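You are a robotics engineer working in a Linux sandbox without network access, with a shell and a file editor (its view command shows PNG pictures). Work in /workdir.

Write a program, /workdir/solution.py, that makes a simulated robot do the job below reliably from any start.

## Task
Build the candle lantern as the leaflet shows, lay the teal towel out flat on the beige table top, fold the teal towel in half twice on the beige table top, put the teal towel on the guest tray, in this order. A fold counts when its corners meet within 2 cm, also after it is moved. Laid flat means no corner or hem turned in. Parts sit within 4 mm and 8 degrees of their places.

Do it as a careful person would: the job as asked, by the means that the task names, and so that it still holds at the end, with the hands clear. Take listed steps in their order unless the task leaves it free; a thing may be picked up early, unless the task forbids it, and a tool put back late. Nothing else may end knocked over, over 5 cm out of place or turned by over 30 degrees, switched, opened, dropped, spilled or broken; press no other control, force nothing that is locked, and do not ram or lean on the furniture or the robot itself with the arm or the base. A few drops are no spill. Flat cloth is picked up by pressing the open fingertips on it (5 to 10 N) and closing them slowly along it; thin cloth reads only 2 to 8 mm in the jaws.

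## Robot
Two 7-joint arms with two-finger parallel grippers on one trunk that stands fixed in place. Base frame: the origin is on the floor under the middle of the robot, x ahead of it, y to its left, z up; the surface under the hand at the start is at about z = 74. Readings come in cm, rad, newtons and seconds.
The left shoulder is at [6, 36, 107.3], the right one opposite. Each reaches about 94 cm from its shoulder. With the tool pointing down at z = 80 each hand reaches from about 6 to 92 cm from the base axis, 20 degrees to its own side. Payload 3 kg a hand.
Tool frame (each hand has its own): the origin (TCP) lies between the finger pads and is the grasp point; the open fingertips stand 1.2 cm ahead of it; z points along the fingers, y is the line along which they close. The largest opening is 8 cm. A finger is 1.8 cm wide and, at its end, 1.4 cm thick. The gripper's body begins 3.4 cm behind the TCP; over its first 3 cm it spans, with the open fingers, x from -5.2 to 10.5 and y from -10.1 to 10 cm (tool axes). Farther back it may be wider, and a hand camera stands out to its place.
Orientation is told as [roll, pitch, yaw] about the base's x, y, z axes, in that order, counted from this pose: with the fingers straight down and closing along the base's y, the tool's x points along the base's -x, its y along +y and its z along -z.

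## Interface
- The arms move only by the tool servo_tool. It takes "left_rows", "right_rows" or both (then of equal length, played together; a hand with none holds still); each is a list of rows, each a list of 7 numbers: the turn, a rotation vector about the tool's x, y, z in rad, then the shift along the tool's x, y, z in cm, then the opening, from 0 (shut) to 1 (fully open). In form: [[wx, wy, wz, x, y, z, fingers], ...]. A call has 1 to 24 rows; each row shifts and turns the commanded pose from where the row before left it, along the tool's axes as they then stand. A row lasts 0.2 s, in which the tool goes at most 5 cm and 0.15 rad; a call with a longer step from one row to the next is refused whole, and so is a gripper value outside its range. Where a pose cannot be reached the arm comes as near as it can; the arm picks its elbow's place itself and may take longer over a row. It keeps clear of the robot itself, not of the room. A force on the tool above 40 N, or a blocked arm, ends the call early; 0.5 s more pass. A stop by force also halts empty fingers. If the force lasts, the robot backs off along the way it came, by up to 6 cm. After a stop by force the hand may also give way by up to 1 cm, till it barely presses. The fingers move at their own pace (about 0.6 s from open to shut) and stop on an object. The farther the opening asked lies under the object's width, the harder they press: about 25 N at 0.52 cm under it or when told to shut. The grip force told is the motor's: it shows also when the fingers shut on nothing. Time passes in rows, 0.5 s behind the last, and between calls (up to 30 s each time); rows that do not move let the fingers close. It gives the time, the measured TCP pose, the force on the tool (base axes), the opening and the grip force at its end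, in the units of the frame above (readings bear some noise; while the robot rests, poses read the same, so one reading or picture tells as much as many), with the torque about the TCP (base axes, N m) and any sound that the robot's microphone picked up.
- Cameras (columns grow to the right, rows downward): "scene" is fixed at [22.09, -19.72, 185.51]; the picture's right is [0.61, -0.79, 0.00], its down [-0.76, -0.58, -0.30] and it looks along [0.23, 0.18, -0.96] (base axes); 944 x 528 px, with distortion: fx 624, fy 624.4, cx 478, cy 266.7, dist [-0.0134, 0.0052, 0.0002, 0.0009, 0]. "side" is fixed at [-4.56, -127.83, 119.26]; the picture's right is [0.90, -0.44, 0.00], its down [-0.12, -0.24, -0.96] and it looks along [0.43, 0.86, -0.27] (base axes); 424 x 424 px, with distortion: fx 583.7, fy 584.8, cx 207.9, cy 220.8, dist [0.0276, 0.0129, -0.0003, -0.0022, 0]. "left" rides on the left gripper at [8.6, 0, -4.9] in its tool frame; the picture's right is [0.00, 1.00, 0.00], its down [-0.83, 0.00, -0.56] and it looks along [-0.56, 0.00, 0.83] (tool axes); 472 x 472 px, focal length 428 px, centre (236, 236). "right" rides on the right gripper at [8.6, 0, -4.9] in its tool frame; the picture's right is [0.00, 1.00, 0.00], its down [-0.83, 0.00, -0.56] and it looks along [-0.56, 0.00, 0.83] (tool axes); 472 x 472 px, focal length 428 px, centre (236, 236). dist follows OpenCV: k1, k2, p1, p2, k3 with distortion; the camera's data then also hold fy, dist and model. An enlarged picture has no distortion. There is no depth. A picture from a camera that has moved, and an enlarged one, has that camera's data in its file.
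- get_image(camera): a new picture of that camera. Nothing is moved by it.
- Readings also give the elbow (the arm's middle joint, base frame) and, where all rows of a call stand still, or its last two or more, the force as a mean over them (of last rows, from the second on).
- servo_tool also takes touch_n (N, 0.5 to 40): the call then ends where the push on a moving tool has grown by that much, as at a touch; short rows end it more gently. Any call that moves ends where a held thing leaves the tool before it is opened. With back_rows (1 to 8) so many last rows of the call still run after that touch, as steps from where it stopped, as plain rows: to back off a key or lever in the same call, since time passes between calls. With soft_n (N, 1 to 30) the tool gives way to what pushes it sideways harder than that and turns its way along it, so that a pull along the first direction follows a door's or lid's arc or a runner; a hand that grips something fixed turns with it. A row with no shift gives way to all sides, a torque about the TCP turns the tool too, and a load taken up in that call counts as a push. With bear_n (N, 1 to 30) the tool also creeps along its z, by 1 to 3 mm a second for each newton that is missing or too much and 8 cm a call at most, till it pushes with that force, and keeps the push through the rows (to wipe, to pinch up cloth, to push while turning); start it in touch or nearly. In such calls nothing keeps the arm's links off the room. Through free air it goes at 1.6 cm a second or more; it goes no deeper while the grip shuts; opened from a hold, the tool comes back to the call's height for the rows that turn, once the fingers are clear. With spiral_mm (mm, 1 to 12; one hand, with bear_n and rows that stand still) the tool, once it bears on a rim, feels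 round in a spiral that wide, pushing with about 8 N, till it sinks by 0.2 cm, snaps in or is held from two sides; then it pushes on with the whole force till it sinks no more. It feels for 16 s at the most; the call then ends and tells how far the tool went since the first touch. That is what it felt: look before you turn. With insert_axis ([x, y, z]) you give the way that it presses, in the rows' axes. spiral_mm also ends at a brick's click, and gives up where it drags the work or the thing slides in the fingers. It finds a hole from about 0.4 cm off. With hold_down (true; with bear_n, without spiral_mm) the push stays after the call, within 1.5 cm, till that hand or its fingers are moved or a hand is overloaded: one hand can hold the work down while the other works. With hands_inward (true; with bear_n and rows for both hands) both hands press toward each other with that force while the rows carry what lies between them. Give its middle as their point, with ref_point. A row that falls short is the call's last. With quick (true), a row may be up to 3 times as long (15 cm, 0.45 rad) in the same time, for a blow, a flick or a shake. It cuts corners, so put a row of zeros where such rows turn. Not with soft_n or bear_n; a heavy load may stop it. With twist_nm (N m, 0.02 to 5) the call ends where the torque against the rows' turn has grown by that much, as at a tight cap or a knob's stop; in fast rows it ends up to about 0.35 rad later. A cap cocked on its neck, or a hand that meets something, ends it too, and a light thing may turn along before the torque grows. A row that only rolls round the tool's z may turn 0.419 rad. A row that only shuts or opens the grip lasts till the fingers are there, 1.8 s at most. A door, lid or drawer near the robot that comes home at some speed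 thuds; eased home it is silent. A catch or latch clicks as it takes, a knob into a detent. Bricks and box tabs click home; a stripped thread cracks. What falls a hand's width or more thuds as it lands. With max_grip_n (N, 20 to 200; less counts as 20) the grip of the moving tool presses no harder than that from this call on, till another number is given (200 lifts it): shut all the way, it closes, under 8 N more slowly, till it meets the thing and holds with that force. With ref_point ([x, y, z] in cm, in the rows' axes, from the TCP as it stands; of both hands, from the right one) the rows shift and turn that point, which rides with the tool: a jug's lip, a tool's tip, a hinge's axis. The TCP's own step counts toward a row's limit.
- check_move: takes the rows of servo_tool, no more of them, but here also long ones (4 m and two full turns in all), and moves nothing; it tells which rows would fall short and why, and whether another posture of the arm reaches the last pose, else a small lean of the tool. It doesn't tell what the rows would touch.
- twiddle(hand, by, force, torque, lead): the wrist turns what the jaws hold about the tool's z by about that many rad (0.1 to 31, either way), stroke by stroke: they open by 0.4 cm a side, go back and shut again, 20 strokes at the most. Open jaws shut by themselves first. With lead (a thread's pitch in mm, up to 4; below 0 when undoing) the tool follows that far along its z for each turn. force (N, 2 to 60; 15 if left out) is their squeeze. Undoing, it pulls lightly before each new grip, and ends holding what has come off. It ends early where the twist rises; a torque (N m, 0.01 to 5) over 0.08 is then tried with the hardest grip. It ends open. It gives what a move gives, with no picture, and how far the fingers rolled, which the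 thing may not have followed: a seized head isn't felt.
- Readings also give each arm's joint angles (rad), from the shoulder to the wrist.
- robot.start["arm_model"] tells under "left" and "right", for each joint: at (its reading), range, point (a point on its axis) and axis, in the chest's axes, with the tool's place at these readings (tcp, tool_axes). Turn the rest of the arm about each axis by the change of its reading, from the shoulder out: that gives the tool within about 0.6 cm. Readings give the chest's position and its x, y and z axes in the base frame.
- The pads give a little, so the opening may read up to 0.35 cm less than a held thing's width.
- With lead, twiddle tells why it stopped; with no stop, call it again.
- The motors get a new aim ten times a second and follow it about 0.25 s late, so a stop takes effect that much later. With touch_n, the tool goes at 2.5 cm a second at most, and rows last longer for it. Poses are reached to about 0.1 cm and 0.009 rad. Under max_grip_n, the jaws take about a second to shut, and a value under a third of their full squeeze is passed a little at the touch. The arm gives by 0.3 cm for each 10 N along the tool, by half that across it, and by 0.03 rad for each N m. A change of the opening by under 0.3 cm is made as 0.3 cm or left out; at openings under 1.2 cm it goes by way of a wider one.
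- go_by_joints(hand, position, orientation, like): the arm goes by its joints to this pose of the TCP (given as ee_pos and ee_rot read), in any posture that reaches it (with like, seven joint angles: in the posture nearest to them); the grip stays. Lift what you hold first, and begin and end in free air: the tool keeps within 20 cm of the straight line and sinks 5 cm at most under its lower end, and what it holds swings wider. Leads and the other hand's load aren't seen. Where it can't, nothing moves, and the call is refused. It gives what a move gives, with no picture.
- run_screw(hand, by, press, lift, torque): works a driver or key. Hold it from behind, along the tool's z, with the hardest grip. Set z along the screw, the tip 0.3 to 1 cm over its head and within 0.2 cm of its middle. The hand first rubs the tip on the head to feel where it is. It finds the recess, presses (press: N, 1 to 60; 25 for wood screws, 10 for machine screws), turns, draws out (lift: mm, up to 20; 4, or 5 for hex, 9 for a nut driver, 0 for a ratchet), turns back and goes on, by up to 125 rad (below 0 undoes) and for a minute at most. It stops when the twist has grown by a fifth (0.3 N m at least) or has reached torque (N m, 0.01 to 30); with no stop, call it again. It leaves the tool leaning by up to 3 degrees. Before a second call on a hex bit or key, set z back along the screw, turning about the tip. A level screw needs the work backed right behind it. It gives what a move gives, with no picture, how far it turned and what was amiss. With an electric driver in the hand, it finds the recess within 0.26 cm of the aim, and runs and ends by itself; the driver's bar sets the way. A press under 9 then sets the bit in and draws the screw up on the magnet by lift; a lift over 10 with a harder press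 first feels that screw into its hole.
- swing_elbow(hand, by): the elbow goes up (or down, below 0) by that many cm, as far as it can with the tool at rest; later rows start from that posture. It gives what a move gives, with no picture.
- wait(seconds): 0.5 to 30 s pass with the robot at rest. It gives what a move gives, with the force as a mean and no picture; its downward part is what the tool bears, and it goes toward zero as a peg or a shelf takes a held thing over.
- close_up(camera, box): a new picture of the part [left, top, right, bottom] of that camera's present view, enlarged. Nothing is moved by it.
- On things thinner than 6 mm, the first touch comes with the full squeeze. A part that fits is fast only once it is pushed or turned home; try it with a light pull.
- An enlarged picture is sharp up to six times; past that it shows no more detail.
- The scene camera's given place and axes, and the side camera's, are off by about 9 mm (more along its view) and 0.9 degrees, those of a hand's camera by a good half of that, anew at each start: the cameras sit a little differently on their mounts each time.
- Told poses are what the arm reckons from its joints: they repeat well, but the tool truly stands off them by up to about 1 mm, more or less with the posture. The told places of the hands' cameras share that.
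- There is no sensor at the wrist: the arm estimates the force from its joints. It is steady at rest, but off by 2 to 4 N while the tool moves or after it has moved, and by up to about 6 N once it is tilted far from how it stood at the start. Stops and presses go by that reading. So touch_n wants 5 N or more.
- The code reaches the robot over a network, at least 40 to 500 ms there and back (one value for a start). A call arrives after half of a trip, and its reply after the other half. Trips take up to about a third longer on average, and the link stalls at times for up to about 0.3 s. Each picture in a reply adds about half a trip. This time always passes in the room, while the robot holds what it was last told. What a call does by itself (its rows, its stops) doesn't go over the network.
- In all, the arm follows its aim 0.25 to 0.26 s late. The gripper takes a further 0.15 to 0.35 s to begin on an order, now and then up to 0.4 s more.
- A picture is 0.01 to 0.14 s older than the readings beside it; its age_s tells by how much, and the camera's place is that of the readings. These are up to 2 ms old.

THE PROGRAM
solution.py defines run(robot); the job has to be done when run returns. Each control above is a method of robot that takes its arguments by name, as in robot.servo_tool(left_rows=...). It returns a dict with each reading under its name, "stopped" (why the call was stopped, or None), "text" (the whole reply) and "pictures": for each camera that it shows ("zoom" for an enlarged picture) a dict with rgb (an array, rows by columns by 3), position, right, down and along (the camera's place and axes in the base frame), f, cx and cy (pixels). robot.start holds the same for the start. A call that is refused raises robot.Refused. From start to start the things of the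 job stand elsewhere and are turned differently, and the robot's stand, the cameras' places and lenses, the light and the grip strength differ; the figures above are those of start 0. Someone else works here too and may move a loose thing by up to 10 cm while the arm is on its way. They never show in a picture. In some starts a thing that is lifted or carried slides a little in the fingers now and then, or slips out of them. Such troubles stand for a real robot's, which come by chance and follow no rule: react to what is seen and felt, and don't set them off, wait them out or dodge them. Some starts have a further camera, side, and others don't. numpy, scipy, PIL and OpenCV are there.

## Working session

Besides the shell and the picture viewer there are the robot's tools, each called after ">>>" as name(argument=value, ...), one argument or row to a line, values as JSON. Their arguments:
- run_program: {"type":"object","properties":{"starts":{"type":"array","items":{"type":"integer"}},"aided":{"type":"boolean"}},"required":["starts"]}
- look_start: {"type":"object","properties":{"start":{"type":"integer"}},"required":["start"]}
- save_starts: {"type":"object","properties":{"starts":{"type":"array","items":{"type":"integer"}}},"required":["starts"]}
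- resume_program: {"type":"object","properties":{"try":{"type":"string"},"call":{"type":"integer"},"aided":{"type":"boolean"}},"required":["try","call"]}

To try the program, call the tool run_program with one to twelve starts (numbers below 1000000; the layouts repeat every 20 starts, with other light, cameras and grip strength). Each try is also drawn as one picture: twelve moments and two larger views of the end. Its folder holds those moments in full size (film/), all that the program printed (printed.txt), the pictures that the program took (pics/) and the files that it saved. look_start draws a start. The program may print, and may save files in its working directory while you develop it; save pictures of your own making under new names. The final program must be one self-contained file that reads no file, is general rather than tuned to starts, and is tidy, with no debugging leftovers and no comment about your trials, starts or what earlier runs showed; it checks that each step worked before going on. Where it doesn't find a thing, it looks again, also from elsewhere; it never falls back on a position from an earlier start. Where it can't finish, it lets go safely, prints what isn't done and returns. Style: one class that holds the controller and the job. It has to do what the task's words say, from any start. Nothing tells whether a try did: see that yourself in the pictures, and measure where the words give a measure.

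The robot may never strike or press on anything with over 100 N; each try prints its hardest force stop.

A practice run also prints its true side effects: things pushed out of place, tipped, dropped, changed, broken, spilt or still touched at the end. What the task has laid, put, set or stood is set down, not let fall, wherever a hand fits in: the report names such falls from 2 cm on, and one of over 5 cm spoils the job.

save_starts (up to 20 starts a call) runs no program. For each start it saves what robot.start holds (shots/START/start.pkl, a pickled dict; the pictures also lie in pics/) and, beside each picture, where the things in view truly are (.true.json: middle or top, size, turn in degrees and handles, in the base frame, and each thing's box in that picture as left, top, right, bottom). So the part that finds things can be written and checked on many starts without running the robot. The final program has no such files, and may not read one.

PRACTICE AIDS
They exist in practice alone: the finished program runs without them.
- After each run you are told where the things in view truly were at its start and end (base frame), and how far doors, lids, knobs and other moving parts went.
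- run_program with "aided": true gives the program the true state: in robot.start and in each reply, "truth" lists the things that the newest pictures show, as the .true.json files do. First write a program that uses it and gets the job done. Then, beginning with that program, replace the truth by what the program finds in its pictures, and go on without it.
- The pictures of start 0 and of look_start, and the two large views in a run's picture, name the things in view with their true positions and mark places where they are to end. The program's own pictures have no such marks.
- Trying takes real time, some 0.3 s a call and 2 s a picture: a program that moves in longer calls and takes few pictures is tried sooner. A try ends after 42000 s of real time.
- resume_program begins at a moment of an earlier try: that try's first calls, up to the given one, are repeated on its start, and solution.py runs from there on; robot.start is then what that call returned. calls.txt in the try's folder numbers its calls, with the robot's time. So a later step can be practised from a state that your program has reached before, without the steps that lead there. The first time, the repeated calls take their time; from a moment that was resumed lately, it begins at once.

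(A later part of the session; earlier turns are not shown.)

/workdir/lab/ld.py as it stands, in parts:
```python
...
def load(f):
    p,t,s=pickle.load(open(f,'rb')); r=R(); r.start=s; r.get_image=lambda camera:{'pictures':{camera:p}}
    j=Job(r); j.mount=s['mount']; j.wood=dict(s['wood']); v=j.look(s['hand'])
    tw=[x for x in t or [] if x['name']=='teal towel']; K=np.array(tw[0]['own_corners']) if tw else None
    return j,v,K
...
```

```bash
cd /workdir; sed -n 840,1140p src/main.py
```

```text
        for top, low in ((58, 22), (34, 9)):
            self.park(free)
            self.move({hand: [(above((x, y - side * 8), top), attitude(0, -0.04 * low))]})
            self.note(self.robot.wait(seconds=0.5))
            self.move({hand: [(above((x, y + side * 6), (top + low) / 2), attitude(0, -0.027 * low)),
                              (above((x, y + side * 27), low), attitude())],
                       free: [(), self.viewpoint(above((x, y - side * 6), 0), 40, 0.3)]})
            self.check_hold([hand])
            tail = self.find_towel(self.look(free))
            tip = min(tail.tips, key=lambda tip: side * tip.point[1], default=None) if tail else None
            if tip and side * (tip.point[1] - y) < 5:
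                return tip
        raise RuntimeError("the towel's hanging end was not found")

    def spread_by_diagonal(self, towel, skip):
        """Hangs the towel by a tip and takes the tip that hangs lowest, till both are opposite corners.

        A square tip is likely a true corner. So are those that trailed when the towel was last laid, and
        of a folded towel the near left one; of a heap, one toward the right hand is preferred. skip passes
        over tips that were tried in vain.
        """
        folded = towel.area > 0.85 * towel.box.length * towel.box.width
        liking = vec(-0.2, 0.2) if folded else vec(0.12, 0) if towel.area > 450 else vec(0.03, -0.06)

        def hand_for(tip):
            return "left" if tip.point[1] > self.bench.middle + 4 else "right"

        def cost(tip):
            return abs(tip.angle - 105) / 25 + self.tip_grip(hand_for(tip), tip, tip.inward).cost - liking @ tip.point

        tip = sorted(towel.tips, key=cost)[skip % len(towel.tips)]
        hand = hand_for(tip)
        self.park(OTHER[hand])
        runs = {hand: self.take_tip(hand, tip)}
        self.rise([hand], 6)
        for hangs in range(1, 5):
            free, side = OTHER[hand], SIDE[hand]
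            if self.held[free]:
                self.move({hand: [(self.at(hand) + (0, 0, 6),)], free: [(self.at(free) + (0, side * 6, -8),)]}, 3)
                self.release([free], 5.0)
                self.move({free: [(self.at(free) + (0, -side * 8, 6),)]})
            runs[free] = self.take_tip(free, self.trail(hand), crosswise=True)
            yaws = {key: float(np.clip(wrap(-SIDE[key] * math.pi / 2 - runs[key]), -1.5, 1.5)) for key in HANDS}
            span = self.stretch(np.linalg.norm(self.at("left") - self.at("right")), yaws)
            if span > (47, 45, 40, 0)[hangs - 1]:
                break
            hand = free
        self.spread(span - 4, yaws, 25.5, 5.0)
        self.release(HANDS)
        self.rise(HANDS, 8)

    def square_tips(self, towel):
        """For each corner of the towel's rectangle, nearest first, the square tip that lies in it, or None."""
        box = towel.box
        corners = [box.middle + a * box.length / 2 * box.axis + b * box.width / 2 * across(box.axis)
                   for a in (-1, 1) for b in (-1, 1)]
        return [next((tip for tip in towel.tips if tip.angle < 131 and np.linalg.norm(tip.point - corner) < 3), None)
                for corner in sorted(corners, key=lambda corner: corner[0])]

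    def long_edge(self, towel):
        """A long edge to lift the towel by, with a grip for each end; or None.

        That is the near edge if it lies clean. Else it is the farthest one that shows from end to end,
        for one that runs under other cloth would wrap the towel round itself.
        """
        pairs, way = itertools.combinations(towel.tips, 2), 1
        near_tips = self.square_tips(towel)[:2]
        if all(near_tips) and towel.area > 0.9 * TOWEL.length * TOWEL.width and towel.box.width > TOWEL.width - 0.3:
            pairs, way = [near_tips], -1
        choices = []
        for pair in pairs:
            right, left = sorted(pair, key=lambda tip: tip.point[1])
            edge = left.point - right.point
            misfit, outward = np.linalg.norm(edge) - TOWEL.length, -way * unit(across(edge))
            behind = np.sum((towel.points - left.point) @ outward < 0) * CELL ** 2
            if edge[1] < 25 or not -7 < misfit < 2.5 or behind < 200 or min(left.angle, right.angle) > 135:
                continue
            score = self.hem_score(towel.view, right.point, left.point)
            if score > 0.66:
                tips, turn = {"left": left, "right": right}, math.pi / 2 - heading(edge)
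                grips = {hand: self.tip_grip(hand, tips[hand], outward, turn=turn) for hand in HANDS}
                cost = abs(misfit) / 2 - 8 * score + sum(max(0, tip.angle - 112) / 15 - 0.2 * tip.point[0] for tip in pair)
                choices.append(Record(cost=cost, tips=tips, grips=grips, turn=turn, outward=outward))
        return min(choices, key=lambda choice: choice.cost, default=None)

    def spread_by_edge(self, edge):
        missed, margin = HANDS, 3.6
        self.travel({hand: (above(grip.xy, 15), grip.axes, 5.0) for hand, grip in edge.grips.items()})
        for extra in (0, 0.9, 1.8):
            spots = {hand: edge.grips[hand].xy + extra * edge.tips[hand].inward for hand in missed}
            if extra:
                missed = self.pinch({hand: (spots[hand], edge.grips[hand].axes) for hand in missed}, 5.0 + extra / 2, start=3.3)
            else:
                missed = self.pinch({hand: (spots[hand] - 0.3 * edge.tips[hand].inward - 1.5 * edge.outward, edge.grips[hand].axes)
                                     for hand in missed}, 4.4, 1, 3.3, edge.outward)
            if not missed:
                break
        else:
            raise RuntimeError("a corner of the towel could not be pinched")
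        yaws = {hand: wrap(grip.yaw + edge.turn) for hand, grip in edge.grips.items()}
        span = self.stretch(min(np.linalg.norm(self.at("left") - self.at("right")), 36), yaws)
        self.spread(span - (1.2 if span < 45 else 4), yaws, TOWEL.width + 1.7 - margin, margin)
        if edge.outward[0] > 0:
            self.turn_out(vec(-1, 0), 2.4)
        else:
            self.release(HANDS, 6.0, vec(1, 0))
            self.rise(HANDS, 8)

    def lies_flat(self, towel):
        """Whether the outline is that of the whole towel, with four square corners, all on the table."""
        return (all(self.square_tips(towel)) and towel.area > 0.962 * TOWEL.length * TOWEL.width
                and abs(towel.box.axis[1]) > 0.85 and towel.points[:, 0].min() > self.near - 0.6)

    def flatten(self):
        """Spreads the towel till it lies flat; returns its outline."""
        lifts = setbacks = 0
        for _ in range(24):
            try:
                towel = self.look_at_towel()
                if self.lies_flat(towel):
                    return towel
                edge = self.long_edge(towel) if lifts < 6 and setbacks < 2 else None
                lifts = lifts + 1 if edge else 0
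                if edge:
                    self.spread_by_edge(edge)
                else:
                    self.spread_by_diagonal(towel, setbacks)
                setbacks = 0
            except RuntimeError as trouble:
                print(f"Setback: {trouble}")
                setbacks += 1
                self.let_go()
        raise RuntimeError("the towel could not be laid flat")

    # ------------------------------------------------------------------ folding the towel

    @staticmethod
    def leftward(towel):
        """The axis of the towel's rectangle that points most to the left."""
        axis = max((towel.box.axis, across(towel.box.axis)), key=lambda axis: abs(axis[1]))
        return axis * np.sign(axis[1])

    @staticmethod
    def crossing(towel, axis, along):
        """The two ends of a cut across the towel, so far along an axis from its middle; the right one first."""
        lengthwise, crosswise = ((towel.points - towel.box.middle) @ np.c_[axis, across(axis)]).T
        cut = crosswise[np.abs(lengthwise - along) < 1]
        if not len(cut):
            raise RuntimeError("the towel's outline has a gap")
        return towel.box.middle + along * axis + np.outer(np.percentile(cut, (0.5, 99.5)), across(axis))

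    def check_fold(self, towel, length, width):
        if not (-2 < towel.box.length - length < 3.5 and -1.5 < towel.box.width - width < 3
                and towel.area > 0.85 * towel.box.length * towel.box.width):
            raise RuntimeError(f"the folded towel measures {towel.box.length:.1f} by {towel.box.width:.1f} cm")

    def first_fold(self, towel):
        """Lifts the towel by its short midline, so that it hangs double, and lays it down to the right.

        The next fold will push the inner layer out by its own thickness. To share that between both
        pairs of corners, the wrists lean apart here, which sets the upper layer a little nearer.
        """
        outward, reach = -across(self.leftward(towel)), TOWEL.width / 2 - 3.2
        x = max(self.near + 16.5, 42.5, min(self.bench.far - 21.5, 54))
        y = max(self.tray.middle[1] + 28.5, -13, 36 - math.sqrt(max(0, 77 ** 2 - (x + reach - 6) ** 2)))
        spots = {hand: self.crossing(towel, outward, SIDE[hand] * reach).mean(0) + 0.3 * across(outward) for hand in HANDS}
        lean = max((0.05, 0.15, 0.25), key=lambda pitch: pitch - self.strain("left", above(spots["left"] + (1, -3), 2), attitude(0, pitch)))
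        pitches, rolls = {"left": lean, "right": lean - 0.35}, {"left": TUNE.far, "right": -TUNE.near}
        grips = {hand: (spots[hand], attitude(heading(outward) + TUNE.psi, pitches[hand])) for hand in HANDS}

        def paths(points):
            return {hand: [(above((x + SIDE[hand] * reach, y + back), height),
                            tilted(attitude(TUNE.psi, pitches[hand]), vec(0, 1), np.clip(rolls[hand], -most, most)))
                           for back, height, most in points] for hand in HANDS}

        self.travel({hand: (above(xy, 18) + (0, 6 * SIDE[hand], 0), axes, 6.0) for hand, (xy, axes) in grips.items()})
        if self.pinch(grips, 6.0, start=2.0):
            raise RuntimeError("the towel's midline could not be pinched")
        self.move(paths([(towel.box.middle[1] - y, 12, 0), (towel.box.middle[1] - y + 2, 25, 0.5), (26, 24, 1.2)]), 3)
        self.note(self.robot.wait(seconds=1.5))
        self.check_hold(HANDS)
        self.move(paths([(23, 22.5, 1.2), (15, 19.7, 1.2), (10, 13.3, 1.0), (5, 7.5, 0.7), (2, 4.6, 0.35), (0, 3, 0.2)]), 4.8)
        self.release(HANDS)
        self.rise(HANDS, 8)
        half = self.look_at_towel(vec(x + 2, y + 10), 50)
        self.check_fold(half, TOWEL.width, TOWEL.length / 2)
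        return half

    def second_fold(self, half):
        """Takes both layers at the far edge and turns them over, kept taut, onto the near edge."""
        axis = self.leftward(half)
        edge = np.array([self.crossing(half, axis, along)[0] for along in np.linspace(-5, 8, 6)])
        axis = unit(vec(np.polyfit(edge[:, 1], edge[:, 0], 1)[0], 1))
        outward, grips, hems = -across(axis), {}, {}
        for hand in HANDS:
            along = (half.box.middle - edge.mean(0)) @ axis + SIDE[hand] * (half.box.width / 2 - (4.0 if hand == "left" else 3.2))
            spot = edge.mean(0) + along * axis
            grips[hand] = spot - TUNE.margin * outward, attitude(heading(outward) - SIDE[hand] * math.pi / 2, -0.25)
            hems[hand] = spot - TOWEL.width * outward
        self.travel({hand: (above(xy, 16), axes, TUNE.margin + 0.8) for hand, (xy, axes) in grips.items()})
        self.pinch(grips, TUNE.margin + 0.8, 2, 2.8, outward)
        self.check_hold(HANDS, 0.45)
        first, paths = TOWEL.width - TUNE.margin + 0.4, {}
        for hand in HANDS:
            last = TUNE.end + TUNE.margin - 4.6 + TUNE.extra * (hand == "right")
            arc = [((1 + math.cos(angle)) / 2, 1.2 + (TUNE.apex - 1.2) * math.sin(angle))
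                   for angle in np.linspace(0.4, 2.8, 8)] + [(0, 2.8)]
            paths[hand] = [on_tips(above(hems[hand] + (last + (first - last) * share) * outward + (1 - share) * TUNE.drift * axis,
                                         height), grips[hand][1]) for share, height in arc]
        self.move(paths, 2.8)
        self.check_hold(HANDS, 0.3)
        self.turn_out(-outward, TUNE.gape)
        packet = self.look_at_towel((hems["left"] + hems["right"]) / 2 + 7 * outward, 42)
        self.check_fold(packet, TOWEL.length / 2, TOWEL.width / 2)
        return packet

    def put_on_tray(self, packet):
        """Takes the folded towel by its last fold and draws it, fold first, over the rim into the tray."""
        axis, side = self.leftward(packet), across(self.tray.axis)
        outward, yaw = -across(axis), heading(axis)
        spot = self.crossing(packet, axis, 0.3)[0] - 5.5 * outward
        self.travel({"right": (above(spot, 16), attitude(yaw), 6.3)})
        self.pinch({"right": (spot, attitude(yaw))}, 6.3, 4, 4.0, outward)
        self.check_hold(["right"], 0.7)
        start, square = self.at("right")[:2], heading(self.tray.axis)
        bay = self.tray.middle + TRAY.bay * self.tray.axis
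        turn = [(start + (4, -3), 5, yaw - 0.4, 0.1), (start + (5, -9), 5, yaw - 1, 0.2), (start + (4, -15), 5.5, square, 0.25)]
        enter = [(bay + back * side, height, square, lean)
                 for back, height, lean in ((21, 6, 0.3), (17, 8.5, 0.5), (3, 8.5, 0.5), (-1.5, 7.5, 0.5), (-2.4, 5, 0))]
        self.move({"right": [(above(xy, height), tilted(attitude(yaw), across(vec(math.cos(yaw), math.sin(yaw))), lean))
                             for xy, height, yaw, lean in turn + enter]}, 1.8)
        self.check_hold(["right"], 0.5)
        self.move({"right": [(above(self.at("right"), 3.4),)]}, 0.5, touch_n=6)
        self.release(["right"], 6.5, side)
        self.rise(["right"], 8, 2)
        packet = self.look_at_towel(bay, 42)
        self.check_fold(packet, TOWEL.length / 2, TOWEL.width / 2)
        if np.any(np.abs((packet.points - bay) @ np.c_[self.tray.axis, side]).max(0) > vec(*TRAY.bay_size) / 2 + 1.5):
            raise RuntimeError("the towel does not lie within the tray")

    def serve_towel(self):
        for _ in range(4):
            towel = self.flatten()
            try:
                self.put_on_tray(self.second_fold(self.first_fold(towel)))
                return
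            except RuntimeError as trouble:
                print(f"Setback: {trouble}")
                self.let_go()
        raise RuntimeError("the towel could not be folded and laid on the tray")

    # ------------------------------------------------------------------ the job

    def lay_down(self, hand):
        """Lays whatever a hand holds on a free part of the table."""
        if self.held[hand] in PARTS:
            self.set_down(hand, self.free_spot([hand]), math.asin(self.pose[hand][1][2, 0]))
            return
        x, y = max(self.near + 14, 46), self.bench.middle
        self.travel({hand: (above((x, y - 6 * SIDE[hand]), 26), attitude())})
        self.move({hand: [(above((x, y + 12 * SIDE[hand]), 9),)]}, 3)
        self.move({hand: [(above(self.at(hand), 4),)]}, 0.5, touch_n=8)
        self.release([hand])

    def let_go(self):
        """Sets down whatever the hands still hold and takes them clear."""
        for hand in HANDS:
            if self.gap(hand) < 0.1:
                if self.held[hand] in PARTS:
                    self.last_seen[self.held[hand]] = self.at(hand)
                self.held[hand] = None
        if all(self.held.values()):
            self.held["left"] = None
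        for hand in sorted(HANDS, key=lambda hand: bool(self.held[hand])):
            for _ in range(3):
                try:
                    if self.held[hand]:
                        self.lay_down(hand)
                    if self.gap(hand) < OPEN - 2:
                        self.fingers([hand], [min(OPEN, self.gap(hand) + 3)])
                    self.park(hand)
                    break
                except (RuntimeError, self.robot.Refused) as trouble:
                    print(f"Setback: {trouble}")

    def run(self):
        steps = [("the lantern", self.build_lantern), ("the towel", self.serve_towel)]
        while steps:
            try:
                steps[0][1]()
                steps.pop(0)
            except (RuntimeError, self.robot.Refused) as trouble:
                print(f"Not done: {' and '.join(name for name, _ in steps)} ({trouble}).")
                self.let_go()
                return
        self.park("right")
        print("Done: the lantern is built and the folded towel lies on the tray.")


def run(robot):
    Job(robot).run()
```

```bash
cd /workdir; cat dev/spy.py; cat dev/b2.py; cat tools/go.sh tools/build.sh; cat lab/ld.py; cat lab/g1.py; cat tools/sm.py
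```

```text
# ---------------- development logging ----------------
import sys as _sys, pickle as _pickle, traceback as _tb, time as _time
_CAP=620
def _f(x,n=2):
    if isinstance(x,(float,np.floating)): return f'{x:.{n}f}'
    if isinstance(x,np.ndarray): return '['+' '.join(_f(float(v),n) for v in x.ravel())+']' if x.size<=8 else '#'
    if isinstance(x,Record):
        if hasattr(x,'picture'): return f'v{x.n}'
        if hasattr(x,'area'): return f'towel(area {x.area:.0f} {x.box.length:.1f}x{x.box.width:.1f} at {_f(x.box.middle,1)} ax {_f(x.box.axis)} {"" if x.whole else "CUT "}tips '+' '.join(f'{_f(t.point,0)}{t.angle:.0f}' for t in x.tips[:7])+')'
        return '('+' '.join(f'{k}={_f(v,n)}' for k,v in vars(x).items() if k not in('axes','grips','tips','view'))+')'
    if isinstance(x,dict): return '{'+' '.join(f'{str(k)[:3]}:{_f(v,n)}' for k,v in x.items())+'}'
    if isinstance(x,(list,tuple)): return '('+' '.join(_f(v,n) for v in x[:8])+')'
    return str(x)
class _Spy:
    def __init__(s,r):
        s.r=r; s.start=r.start; s.Refused=r.Refused; s.truth={}; s.n=0; s.calls=0; s.take(r.start); s.stack=[]; s.job=None; s.arm=open('arm.txt','w')
    def take(s,x):
        for t in x.get('truth') or []: s.truth[t['name']+('_top' if 'top' in t else '')]=t
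    def __getattr__(s,name):
        def call(**k):
            if s.job.state['t']>_CAP: raise TimeoutError('cap')
            s.calls+=1; x=getattr(s.r,name)(**k); s.take(x)
            if 'left_elbow' in x: print(s.calls,x['t'],s.stack[-1:],*[x[h+q] for h in HANDS for q in('_ee_pos','_elbow','_wrist_force','_finger_gap')],x['left_joint angles'],file=s.arm,flush=True)
            if name=='get_image':
                s.n+=1; p=dict(x['pictures'][k['camera']]); tag=s.stack[-2] if len(s.stack)>1 else 'x'
                _pickle.dump((p,x.get('truth'),{**{a:b for a,b in s.job.state.items() if a not in('pictures','truth','arm_model')},'hand':k['camera'],'mount':dict(s.job.mount),'wood':dict(s.job.wood)}),open(f'p{s.n:03d}_{tag}_{k["camera"][0]}.pkl','wb'))
            elif x.get('stopped') and 'as was asked' not in x['stopped']: print(f'   !! #{s.calls} {x["stopped"][:110]}')
            return x
        return call
def _tw(spy):
    t=spy.truth.get('teal towel',{}); K=np.array(t.get('own_corners') or [])
    if not len(K): return ''
    return ' '.join(_f(k-[0,0,74],1) for k in K)+f" open {t.get('lies_open')}"
def _wrap(name,truth=None,pose=False):
    fn=getattr(Job,name)
    def w(self,*a,**k):
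        spy=self.robot; spy.stack.append(name); out='?'
        try:
            r=fn(self,*a,**k); out=_f(r); 
            if name=='look': r.n=spy.n
            return r
        except RuntimeError as e: out='RAISED '+str(e)[:60]; raise
        finally:
            spy.stack.pop()
            if name!='look':
                st=self.state; ex=truth(self,spy,*a) if truth else ''
                if pose: ex+=' | '+' '.join(f"{h[0].upper()}{_f(np.array(st[h+'_ee_pos']),1)} g{st[h+'_finger_gap']} f{_f(np.array(st[h+'_wrist_force']),0)}" for h in HANDS if self.at(h)[2]<110 or self.held[h])
                print(f"{st['t']:.0f}s #{spy.calls} {' '*len(spy.stack)}{name} {' '.join(_f(x,1) for x in a if isinstance(x,(str,float)) or hasattr(x,'picture'))} -> {out} {ex}",flush=True)
    setattr(Job,name,w)
_N={'cup':'brass candle cup','candle':'votive candle','chimney':'amber glass chimney'}
def _tp(spy,n):
    t=spy.truth.get(_N.get(n,n)); return f"T{t['centre']} tilt {t.get('tilt')} yaw {t.get('yaw')}" if t else ''
_fl=Job.look
def _look(self,hand):
    spy=self.robot; spy.stack.append('look'); v=_fl(self,hand); spy.stack.pop(); v.n=spy.n; return v
Job.look=_look
_wrap('find_tray',lambda j,s:_f(j.tray)+_tp(s,'guest tray'))
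_wrap('find_edges',lambda j,s,v:f"near {j.near:.1f} wall {j.wall:.1f} T{s.truth.get('beige table top_top',{}).get('top')}")
_wrap('find_leaflet',lambda j,s,*v:_f(j.leaflet)+_tp(s,'leaflet'))
_wrap('find_parts',lambda j,s,n,v:' '.join(_tp(s,k).split(' tilt')[0] for k in n))
_wrap('calibrate',lambda j,s,h,*a:_f(j.mount[h],3))
_wrap('foot_offset'); _wrap('sight_ring'); _wrap('search'); _wrap('free_spot'); _wrap('part_views'); _wrap('survey')
_wrap('pick',lambda j,s,h,n:_tp(s,n),True); _wrap('set_down',None,True); _wrap('insert',lambda j,s,n,b:_tp(s,n)+_tp(s,'guest tray'),True)
_wrap('look_at_towel',lambda j,s,*a:f'v{s.n} T '+_tw(s)); _wrap('pinch',lambda j,s,*a:_tw(s),True); _wrap('take_tip'); _wrap('stretch',None,True); _wrap('spread',lambda j,s,*a:_tw(s),True); _wrap('turn_out',lambda j,s,*a:_tw(s),True); _wrap('release',lambda j,s,*a:_tw(s),True); _wrap('raise_elbow',lambda j,s:str(j.state['left_elbow']))
for _n in('trail','long_edge','lies_flat','spread_by_diagonal','spread_by_edge','first_fold','second_fold','put_on_tray','let_go','seated'): _wrap(_n)
_fg=Job.fingers
def _fingers(self,hands,op,**o):
    p=self.at('right').copy(); r=_fg(self,hands,op,**o)
    if 'spiral_mm' in o: print('   SPIRAL from',_f(p),'by',_f(self.at('right')-p))
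    return r
Job.fingers=_fingers
_mv=Job.move
def _move(self,paths,*a,**o):
    r=_mv(self,paths,*a,**o)
    for h,p in paths.items():
        g=[w[0] for w in p if len(w) and w[0] is not None]
        if g and 'touch_n' not in o and np.linalg.norm(g[-1]-self.at(h))>1: print('   SHORT',h,self.robot.stack[-1:],_f(g[-1],1),_f(self.at(h),1),self.state[h+'_joint angles'])
    if self.state['left_elbow'][1]>(self.wall or 60)-9: print('   ELBOW',self.state['left_elbow'])
    return r
Job.move=_move
_LAY={61.33:0,64.05:1,62.8:2,56.39:3,51.23:4,55.45:5,56.58:6,61.77:7,47.97:8,50.57:9,60.44:10,56.5:11,63.5:12,52.71:13,64.25:14,55.01:15,53.52:16,52.31:17,56.28:18,60.8:19}
def _layout(j): return _LAY.get(j.robot.start['left_ee_pos'][0],-1)
def _job(j): j.run()
def run(robot):
    out=_sys.stdout; _sys.stdout=open('log.txt','w'); spy=_Spy(robot); j=spy.job=Job(spy); t0=_time.time()
    try: _job(j)
    except Exception: _tb.print_exc(file=_sys.stdout)
    print('END',j.state['t'],'real',int(_time.time()-t0)); _sys.stdout.close(); _sys.stdout=out
import os, random, json
_CAP=660
_R=random.Random(os.urandom(8))
_O=[0,1,2,3]
def _K(j): return np.array(j.robot.truth.get('teal towel',{}).get('own_corners',np.zeros((4,3))))-[0,0,74]
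def _L(j): return _K(j)[_O]
def _rec(j,tag,**k): print('DATA',json.dumps(dict(tag=tag,t=j.state['t'],v=j.robot.n,K=_K(j).round(2).tolist(),O=[int(o) for o in _O],top=round(j.robot.truth['teal towel'].get('top_z',74)-74,2),**k)),flush=True)
def _draw(R): TUNE.__dict__.update(psi=R.uniform(-.2,-.08),near=R.uniform(.5,.75),far=R.uniform(-.3,.1),margin=4.6,end=R.uniform(4.3,5.1),apex=R.uniform(10,10.8),gape=R.choice([3.2,3.2,4.2]),extra=R.uniform(.5,2.5),drift=0.)
def _stroke(j,name,xy,shift,height,hand='right'):
    xy=np.array(xy[:2],float); shift=vec(*shift); st=j.stance(hand,above(xy,2),{0:0},(0,-.12,-.25)); ax=st.axes; h=height+.9*abs(math.sin(st.pitch))
    P=lambda p,z:on_tips(above(p,z),ax,0)
    far=np.linalg.norm(j.at(hand)[:2]-xy)>14 or j.at(hand)[2]>90
    if far: j.travel({hand:P(xy,8)})
    j.move({hand:[P(xy,6.),P(xy,h+1.3)]},3)
    hit=j.move({hand:[P(xy,h)]},.45,touch_n=9); z=j.at(hand)[2]-74-1.2*math.cos(st.pitch)-.9*abs(math.sin(st.pitch)); f0=j.state[hand+'_wrist_force']
    if hit: h=j.at(hand)[2]-74-1.2*math.cos(st.pitch)-.1
    A=_L(j); j.move({hand:[P(xy+shift,h)]},.6); f1=j.state[hand+'_wrist_force']; B=_L(j)
    j.move({hand:[P(xy+shift,h+1),P(xy+shift,6)]},2.2)
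    _rec(j,'stroke',name=name,xy=xy.round(2).tolist(),shift=shift.round(2).tolist(),h=height,z=round(z,2),hit=hit,f0=f0,f1=f1,pitch=st.pitch,A=A.round(2).tolist(),B=B.round(2).tolist())
_st=_stroke
def _stroke(j,*a):
    try: _st(j,*a)
    except RuntimeError as e:
        print('STROKE FAILED',a[0],e)
        try: j.rise(['right'],5)
        except RuntimeError: pass
def _snap(j,xy,views):
    for h,p,y in views:
        pose=j.viewpoint(above(xy,1),h,p,y)
        if j.strain('right',*pose[:2])<1: j.travel({'right':pose}); j.robot.stack.append('snap'); j.look('right'); j.robot.stack.pop()
def _half(j,half):
    R=_R; L0=_L(j); ax=j.leftward(half); out=-across(ax)
    sp={e:j.crossing(half,out,s*11.5)[0] for e,s in(('n',-1),('f',1))}
    for i in range(8):
        L=_L(j); n,f=(L[1]-L[0])[:2],(L[2]-L[3])[:2]; ex=-1.2-(n[0]+f[0])/2; ey={'n':-.5-n[1],'f':-.1-f[1]}; C={'n':L[1,:2],'f':L[2,:2]}; I={'n':1,'f':-1}; opts=[]
        if abs(ex)>.35:
            s=np.sign(ex); e,o=('f','n') if s<0 else('n','f'); a=min(abs(ex)+.4,2)
            opts+=[('side',C[e]+(-s*(.9+1.2),-2.5),(s*(1.2+a),0),R.choice([.62,.72,.82]))]*3
            opts+=[('dragx',C[o]+(-s*2.5,-2.5),(s*(a+.5),0),R.choice([.85,1.0,1.1,1.2]))]*2
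        for e in 'nf':
            if abs(ey[e])>.5:
                s=np.sign(ey[e]); a=min(abs(ey[e])+.5,2.2); d=(L-L0)[0 if e=='n' else 3,:2]
                opts+=[('roll'+e,sp[e]+d+(0,2.2 if s<0 else 1.0),(0,s*(a+1)),R.choice([1.25,1.5,1.75]))]*2
                opts+=[('dragy'+e,C[e]+(I[e]*3,-3),(0,s*(a+.5)),R.choice([.85,1.0,1.1,1.2]))]
                if s<0: opts+=[('hem'+e,C[e]+(I[e]*3,1.4+1.4),(0,-1.4-a),R.choice([.62,.72,.82]))]*2
        if not opts: break
        _stroke(j,*R.choice(opts))
def _packet(j,p):
    R=_R; ax=j.leftward(p); out=-across(ax); L0=_L(j); nose=j.crossing(p,ax,7.5)[0]; spine=j.crossing(p,out,-3.5)[0]
    names=['drag','drag','drag','inx','iny','nose','spine','iron','hard']; R.shuffle(names)
    for nm in names:
        L=_L(j); d=(L-L0)[0,:2]; w=unit((L[2]-L[3])[:2]); top=j.robot.truth['teal towel'].get('top_z',78)-74
        if nm=='drag': _stroke(j,nm,L[3,:2]+R.choice([(2.5,-2.5),(2.5,-2.5),(5,-4)]),R.choice([2*w,2*w,(0,2),(-2,0)]),R.choice([2.1,2.25,2.4]))
        if nm=='hard': _stroke(j,nm,L[3,:2]+(2.5,-2.5),2*w,1.7)
        if nm=='inx': _stroke(j,nm,L[2,:2]+(-2.1,-2),(1.2+1.3,0),R.choice([.7,1.0,1.25]))
        if nm=='iny': _stroke(j,nm,L[2,:2]+(2.5,2.6),(0,-1.2-1.3),R.choice([.7,1.0,1.25]))
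        if nm=='nose': _stroke(j,nm,nose+d+(-1.5,0),R.choice([(-2.5,0),(-2,1.5)]),R.choice([2.3,2.7]))
        if nm=='spine': _stroke(j,nm,spine+d+(0,1.5),(0,2.5),R.choice([2.4,2.8]))
        if nm=='iron': _stroke(j,nm,nose+d+(-1.5,1),(0,-.3),1.7)
def _job(j):
    global _CAP
    j.build_lantern(); _CAP=j.state['t']+330
    _draw(_R); towel=j.flatten(); K=_K(j); o=np.argsort(K[:,1]); b=sorted(o[:2],key=lambda i:K[i,0]); t=sorted(o[2:],key=lambda i:K[i,0]); _O[:]=[b[0],t[0],t[1],b[1]]
    _rec(j,'flat',**{k:round(v,2) for k,v in vars(TUNE).items()}); _CAP=j.state['t']+260
    try: half=j.first_fold(towel)
    finally: _rec(j,'half')
    _snap(j,_L(j)[1,:2],[(20,.55,0)])
    _half(j,half); half=j.look_at_towel(_L(j)[:,:2].mean(0)-(0,11),50); _rec(j,'half2')
    try: p=j.second_fold(half)
    finally: _rec(j,'packet')
    _snap(j,_L(j)[:,:2].mean(0),[(20,.58,0),(15,-.1,.8)])
    _packet(j,p); _snap(j,_L(j)[:,:2].mean(0),[(20,.58,0)]); _rec(j,'packet2')
# go.sh "layout stage" files... : mock, then build with a fresh stamp
cd /workdir; M=$1; shift
echo "_STAMP=$(date +%s)" > dev/stamp.py; sh tools/build.sh dev/stamp.py "$@" && python3 tools/mock.py $M; grep -A12 Traceback /tmp/mock/log.txt; tail -2 /tmp/mock/log.txt | cut -c1-160
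echo "_STAMP=1$(date +%s)" > dev/stamp.py; sh tools/build.sh dev/stamp.py "$@"
cd /workdir; cat src/main.py dev/spy.py "$@" > solution.py
import sys,pickle,glob,re,numpy as np,cv2
sys.path.insert(0,'/workdir/src'); import importlib, main as M
from main import *
class R: pass
def load(f):
    p,t,s=pickle.load(open(f,'rb')); r=R(); r.start=s; r.get_image=lambda camera:{'pictures':{camera:p}}
    j=Job(r); j.mount=s['mount']; j.wood=dict(s['wood']); v=j.look(s['hand'])
    tw=[x for x in t or [] if x['name']=='teal towel']; K=np.array(tw[0]['own_corners']) if tw else None
    return j,v,K
def looks(run):
    for d in sorted(glob.glob(f'/workdir/runs/{run}_start*')):
        for l in open(d+'/log.txt'):
            if m:=re.search(r' look_at_towel .*area (\d+) .* v(\d+)',l):
                yield d.split('start')[1],int(m[2]),int(m[1]),glob.glob(f'{d}/p{int(m[2]):03d}*.pkl')[0]
def show(ims,cols,W=300,name='a'):
    ims=[cv2.resize(i,(W,W*i.shape[0]//i.shape[1]),interpolation=cv2.INTER_AREA) for i in ims]
    while len(ims)%cols: ims.append(ims[0]*0)
    cv2.imwrite(f'/workdir/v/{name}.png',np.vstack([np.hstack(ims[i:i+cols]) for i in range(0,len(ims),cols)]))
def img(v):
    im=v.picture['rgb'][:350,:,::-1].astype(np.float32); return np.ascontiguousarray(np.clip(im*170/np.percentile(im,80),0,255).astype(np.uint8))
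from ld import *
# pictures just before each successful take_tip pinch, rectified round the grip
def vs(s): return [np.array(v.split(),float) for v in re.findall(r'\[([-\d. ]+)\]',s)]
ims=[]; which=sys.argv[2]
for d in sorted(glob.glob(f'/workdir/runs/{sys.argv[1]}_start*')):
    L=open(d+'/log.txt').read().split('\n'); P=[(pickle.load(open(f,'rb'))[2]['t'],f) for f in sorted(glob.glob(d+'/p*take_tip*.pkl'))]; n=0; last=None
    for i,l in enumerate(L):
        if 'look_at_towel' in l: n=0
        if ' pinch ' in l and '-> ()' in l: last=l
        if (m:=re.search(r'(\d+)s .* take_tip (\w+) -> (-?\d)',l)) and last:
            n+=1
            if (which=='first')!=(n==1): continue
            f=[f for t,f in P if t<int(m[1])][-1]; j,v,K=load(f); h=re.search(m[2][0].upper()+r'\[([-\d. ]+)\] g(\S+)',last.split('|')[1]); c=np.array(h[1].split(),float)
            sp=next((re.search(r'-> (\S+)',x)[1][:4] for x in L[i:] if ' stretch ' in x),'?')
            px=j.pixels(v,lattice(c[0]+np.linspace(9,-9,240),c[1]+np.linspace(9,-9,240),[74.7])).reshape(240,240,2)
            im=cv2.remap(v.picture['rgb'][...,::-1].copy(),px,None,cv2.INTER_CUBIC).astype(np.float32); im=np.clip((im-10)*200/(np.percentile(im,85)-10),0,255).astype(np.uint8)
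            for k,q in enumerate(K):
                e=((px-j.pixels(v,q))**2).sum(-1); q=np.unravel_index(e.argmin(),e.shape)
                if e.min()<9: cv2.putText(im,str(k),(int(q[1])-4,int(q[0])+4),0,.45,(0,0,255),2)
            cv2.circle(im,(120,120),3,(255,255,255),-1); cv2.putText(im,f"{d[-2:]} n{n} g{h[2]} s{sp}",(5,16),0,.5,(0,0,0),2); ims.append(im)
print(len(ims)); show(ims[:28],7,240)
import sys,re,glob
# compact towel history per start
for d in sorted(glob.glob(f'runs/{sys.argv[1]}_start*')):
    out=[]; n=0
    for l in open(d+'/log.txt'):
        t=l.split('s ')[0]
        if m:=re.search(r' look_at_towel .*area (\d+) .* v(\d+)',l): out.append(f'{m[1]}(v{m[2]})')
        elif m:=re.search(r' (spread_by_diagonal|spread_by_edge|first_fold|second_fold|put_on_tray) +-> (RAISED .{0,45})?',l): out.append({'spread_by_diagonal':'D','spread_by_edge':'E','first_fold':'F1','second_fold':'F2','put_on_tray':'TRAY'}[m[1]]+(f'!{m[2][7:].strip()}!' if m[2] else ''))
        elif 'lies_flat  -> True' in l: out.append(f'FLAT@{t}')
        elif ' insert chimney' in l and 'RAISED' not in l: out=[x for x in out if x.startswith('[')]+[f'L@{t}']
        elif l.startswith('Setback') and not any(x.startswith('L@') for x in out): out.append('['+l[9:45].strip()+']')
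        elif re.match(r'\w*Error|Not done|Done|END',l): out.append(l.strip()[:90])
    print(d[-7:],' '.join(out)); print()
```

```bash
cd /workdir; cat tools/dd.py | head -30; python3 - <<'E'
import pickle
s=pickle.load(open('shots/0/start.pkl','rb'))
for j in s['arm_model']['left']['joints'] if 'joints' in s['arm_model']['left'] else [s['arm_model']['left']]: print(j)
import glob
f=sorted(glob.glob('runs/042_start86/p*.pkl'))[-1]
p,t,st=pickle.load(open(f,'rb'))
for x in t: 
    if x['name']=='teal towel': print(x)
E
cat dev/fk.py; sed -n 1,60p tools/mock.py
```

```text
import sys,re,glob,numpy as np
np.set_printoptions(precision=0,suppress=True)
def vs(s): return [np.array(v.split(),float) for v in re.findall(r'\[([-\d. ]+)\]',s)]
for d in sorted(glob.glob(f'runs/{sys.argv[1]}_start*')):
    L=open(d+'/log.txt').read().split('\n')
    for i,l in enumerate(L):
        if m:=re.search(r'(\d+)s .* look_at_towel .*area (\d+) .* v(\d+)',l): t0=int(m[1]); a0=m[2]; v0=m[3]; i0=i
        if ' spread_by_diagonal  -> ' in l and '-> ?' not in l:
            nxt=next((re.search(r'area (\d+)',x)[1] for x in L[i:] if 'look_at_towel' in x and 'area' in x),'?'); s=f"{d[-2:]} v{v0} {a0}->{nxt} {int(l.split('s')[0])-t0}s:"; miss=0; last=None
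            for x in L[i0:i]:
                if ' pinch ' in x:
                    if '-> ()' in x: last=x
                    else: miss+=1
                if m:=re.search(r' take_tip (\w+) -> (\S+)',x):
                    if last is None or m[2]=='RAISED': s+=' X'; continue
                    a,b=last.split('|'); K=vs(a)[-4:]; h=re.search(m[1][0].upper()+r'\[([-\d. ]+)\] g(\S+)',b)
                    if len(K)<4 or not h: s+=' ?'; continue
                    p=np.array(h[1].split(),float)-[0,0,74]; ds=[np.linalg.norm(k-p) for k in K]; k=int(np.argmin(ds))
                    s+=f" {m[1][0].upper()}{'m'*miss}(c{k} {ds[k]:.0f} g{h[2]})"; miss=0
                if m:=re.search(r' stretch \S+ -> (\S+)',x): s+=f' ={m[1][:4]}'
            print(s,'RAISED' if 'RAISED' in l else '')
{'at': [0.30107, 0.19181, 0.08744, 1.95093, -0.02094, 0.99938, 0.39846], 'range': [[-2.86234, 2.86234], [-1.72788, 1.72788], [-2.86234, 2.86234], [0.10472, 3.03687], [-2.86234, 2.86234], [-0.57596, 3.12414], [-3.64774, 2.07694]], 'point': [[6.0, 36.0, 0.0], [6.0, 36.0, 0.0], [11.75, 34.21, 31.02], [19.25, 31.13, 29.45], [53.2, 17.04, 15.63], [53.2, 17.04, 15.63], [61.32, 13.64, 4.93]], 'axis': [[0.0, 0.0, -1.0], [0.2966, 0.955, 0.0], [-0.1821, 0.0566, -0.9817], [0.3774, 0.9259, -0.0167], [-0.7756, 0.3258, 0.5407], [0.3879, 0.9217, 0.0009], [-0.0005, -0.0008, 1.0]], 'slides': [False, False, False, False, False, False, False], 'tcp': [61.32, 13.65, -5.07], 'tool_axes': [[-1.0, -0.0002, -0.0005], [-0.0002, 1.0, 0.0008], [0.0005, 0.0008, -1.0]]}
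{'name': 'teal towel', 'centre': [46.0, 1.0, 75.1], 'corners': [[38.8, 11.7, 74.6], [38.9, -10.2, 74.3], [53.5, -10.3, 74.8], [53.8, 11.6, 75.7]], 'top_z': 77.5, 'own_corners': [[38.4, 11.3, 75.4], [38.8, 11.7, 74.6], [39.8, 12.1, 74.3], [39.2, 10.8, 76.8]], 'lies_open': 0.27}
import numpy as np
from scipy.spatial.transform import Rotation as Rot
def fk(m,q):
    P=np.array(m['point']+[m['tcp']],float); Ax=np.array(m['axis'],float); T=np.array(m['tool_axes']).T
    for i in range(7):
        R=Rot.from_rotvec(Ax[i]/np.linalg.norm(Ax[i])*(q[i]-m['at'][i])).as_matrix()
        P[i+1:]=(P[i+1:]-P[i])@R.T+P[i]; Ax[i+1:]=Ax[i+1:]@R.T; T=R@T
    return P+[0,0,107.3],Ax,T
# crude kinematic stand-in with a painter's renderer, to catch crashes before a real run
import pickle,json,glob,sys,runpy,os,numpy as np,cv2,math
from scipy.spatial.transform import Rotation as Rot
R0=np.diag([-1.,1.,-1.]); A=lambda *a:np.array(a,float)
class Refused(Exception): pass
PP={'brass candle cup':(2.9,2.2,(150,100,20)),'votive candle':(1.85,5.2,(215,205,180)),'amber glass chimney':(2.6,8.4,(170,90,30))}
class M:
    Refused=Refused
    def __init__(s,i):
        s.start=pickle.load(open(f'/workdir/shots/{i}/start.pkl','rb')); s.r={k:v for k,v in s.start.items() if k!='pictures'}
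        T={t['name']+('_top' if 'top' in t else ''):t for f in glob.glob(f'/workdir/shots/{i}/pics/*.true.json') for t in json.load(open(f))['things']}
        s.cx,s.cy=T['beige table top_top']['top'][:2]; s.leaf=T['leaflet']; s.p={n:A(*T[n]['centre'][:2],74) for n in PP}; s.h={}; s.cloth=set()
        c=A(*T['teal towel']['centre'][:2]); s.tw=c+A((-9,-9),(-3,0),(-11,10),(0,6),(9,10),(8,-10)); s.stage=int(sys.argv[2]) if len(sys.argv)>2 else 0
        s.fail=set(map(int,sys.argv[3:])); s.ng=0
    def pose(s,h): return np.array(s.r[h+'_ee_pos']),Rot.from_euler('xyz',s.r[h+'_ee_rot']).as_matrix()@R0
    def servo_tool(s,**k):
        rel=None; s.r['stopped']=None
        for h in('left','right'):
            p,R=s.pose(h); rows=k.get(h+'_rows') or []; assert len(rows)<=24; json.dumps(k)
            for w in rows:
                q=3 if k.get("quick") else 1; assert np.linalg.norm(w[:3])<=0.15*q and np.linalg.norm(w[3:6])<=5*q and 0<=w[6]<=1,w
                p=p+R@w[3:6]; R=R@Rot.from_rotvec(w[:3]).as_matrix(); g=w[6]*8
                if h in s.h:
                    n,o=s.h[h]; fl=74+(0 if p[1]>s.cy-22 else {2.9:.6,1.85:1,2.6:.95}[PP[n][0]]); p[2]=max(p[2],fl-o[2]); s.p[n]=p+o
                    if g>2*PP[n][0]: del s.h[h]
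                    else: g=2*PP[n][0]
                elif h in s.cloth:
                    if g>2: s.cloth.discard(h); rel=p
                    else: g=1.6
                elif g==0 and s.r[h+'_finger_gap']>0:
                    s.ng+=1; n=min(PP,key=lambda n:np.linalg.norm(s.p[n][:2]-p[:2]))
                    if s.ng in s.fail: pass
                    elif np.linalg.norm(s.p[n][:2]-p[:2])<1 and 'bear_n' not in k: s.h[h]=(n,s.p[n]-p); g=2*PP[n][0]
                    elif p[2]<79: s.cloth.add(h); g=1.6
                s.r[h+'_finger_gap']=round(g,2)
            s.r[h+'_ee_pos']=[round(float(x),2) for x in p]; s.r[h+'_ee_rot']=list(Rot.from_matrix(R@R0).as_euler('xyz'))
        if rel is not None and not s.cloth:
            s.stage+=1; x=rel[0]; y=(s.r['left_ee_pos'][1]+s.r['right_ee_pos'][1])/2; B=lambda x,y,a,b:A((x,y),(x+a,y),(x+a,y+b),(x,y+b))
            s.tw=[0,A((x,y-26.7),(x+24.6,y-10.4),(x+17.7,y),(x+24.6,y+10.4),(x,y+26.7)),B(x-4,y-22.3,29.5,44.6),B(x-3.2,y,29.5,22.5),B(x-4,y-11.2,15.5,22.5),B(x-11,rel[1]-5,22.5,15)][min(s.stage,5)]
        s.r['t']+=0.5+0.2*len(k.get('left_rows') or k.get('right_rows')); return dict(s.r)
    def swing_elbow(s,**k): return dict(s.r)
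    def wait(s,seconds): return dict(s.r)
    def go_by_joints(s,hand,position,orientation,like=None):
        s.r[hand+"_ee_pos"]=list(position); s.r[hand+"_ee_rot"]=list(orientation); return dict(s.r)
    def get_image(s,camera):
        c=dict(s.start['pictures'][camera])
        if camera not in('left','right'): return {'pictures':{camera:c}}
        p,R=s.pose(camera); c.update(position=p+R@[8.6,0,-4.9],right=R@[0,1,0],down=R@[-.828,0,-.561],along=R@[-.561,0,.828]); im=np.full((472,472,3),(110,100,85),np.uint8)
        def poly(P,col):
            d=(np.array(P,float)-c['position'])@np.array([c['right'],c['down'],c['along']]).T; o=[]
            for a,b in zip(d,np.roll(d,-1,0)):
                if a[2]>1: o.append(a)
                if (a[2]>1)!=(b[2]>1): o.append(a+(b-a)*(1-a[2])/(b[2]-a[2]))
            if len(o)>2: o=np.array(o); cv2.fillPoly(im,[np.int32(16*(236+427.6*o[:,:2]/o[:,2:]))],col,cv2.LINE_AA,4)
        box=lambda x,y,a,b,z:[(x-a,y-b,z),(x+a,y-b,z),(x+a,y+b,z),(x-a,y+b,z)]; an=np.linspace(0,6.283,48); disc=lambda q,r:q+np.c_[r*np.cos(an),r*np.sin(an),0*an]
        poly(box(s.cx,s.cy,35,65,74),(195,160,112)); a=math.radians(s.leaf['yaw']+90); n=A(math.cos(a),math.sin(a),0); t=A(-n[1],n[0],0); F=A(*s.leaf['centre'][:2],74)-9.65*n; U=14*n+A(0,0,26.5)
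        poly([F-21*t,F+21*t,F+21*t+U,F-21*t+U],(200,195,180)); poly(box(s.cx-13,s.cy-34.5,17.5,11,76.2),(95,64,47)); poly(disc(A(s.cx+.5,s.cy-34.5,75.55),2.975),(60,40,30))
        poly(np.c_[s.tw,np.full(len(s.tw),74.4)],(100,130,115))
        if s.stage==1: poly(np.c_[[s.tw[0],s.tw[0]+(.3,0),s.tw[3]+(-.3,-1),s.tw[3]+(-.6,-1)],np.full(4,74.8)],(70,95,85))
        for n,(r,H,col) in PP.items():
```

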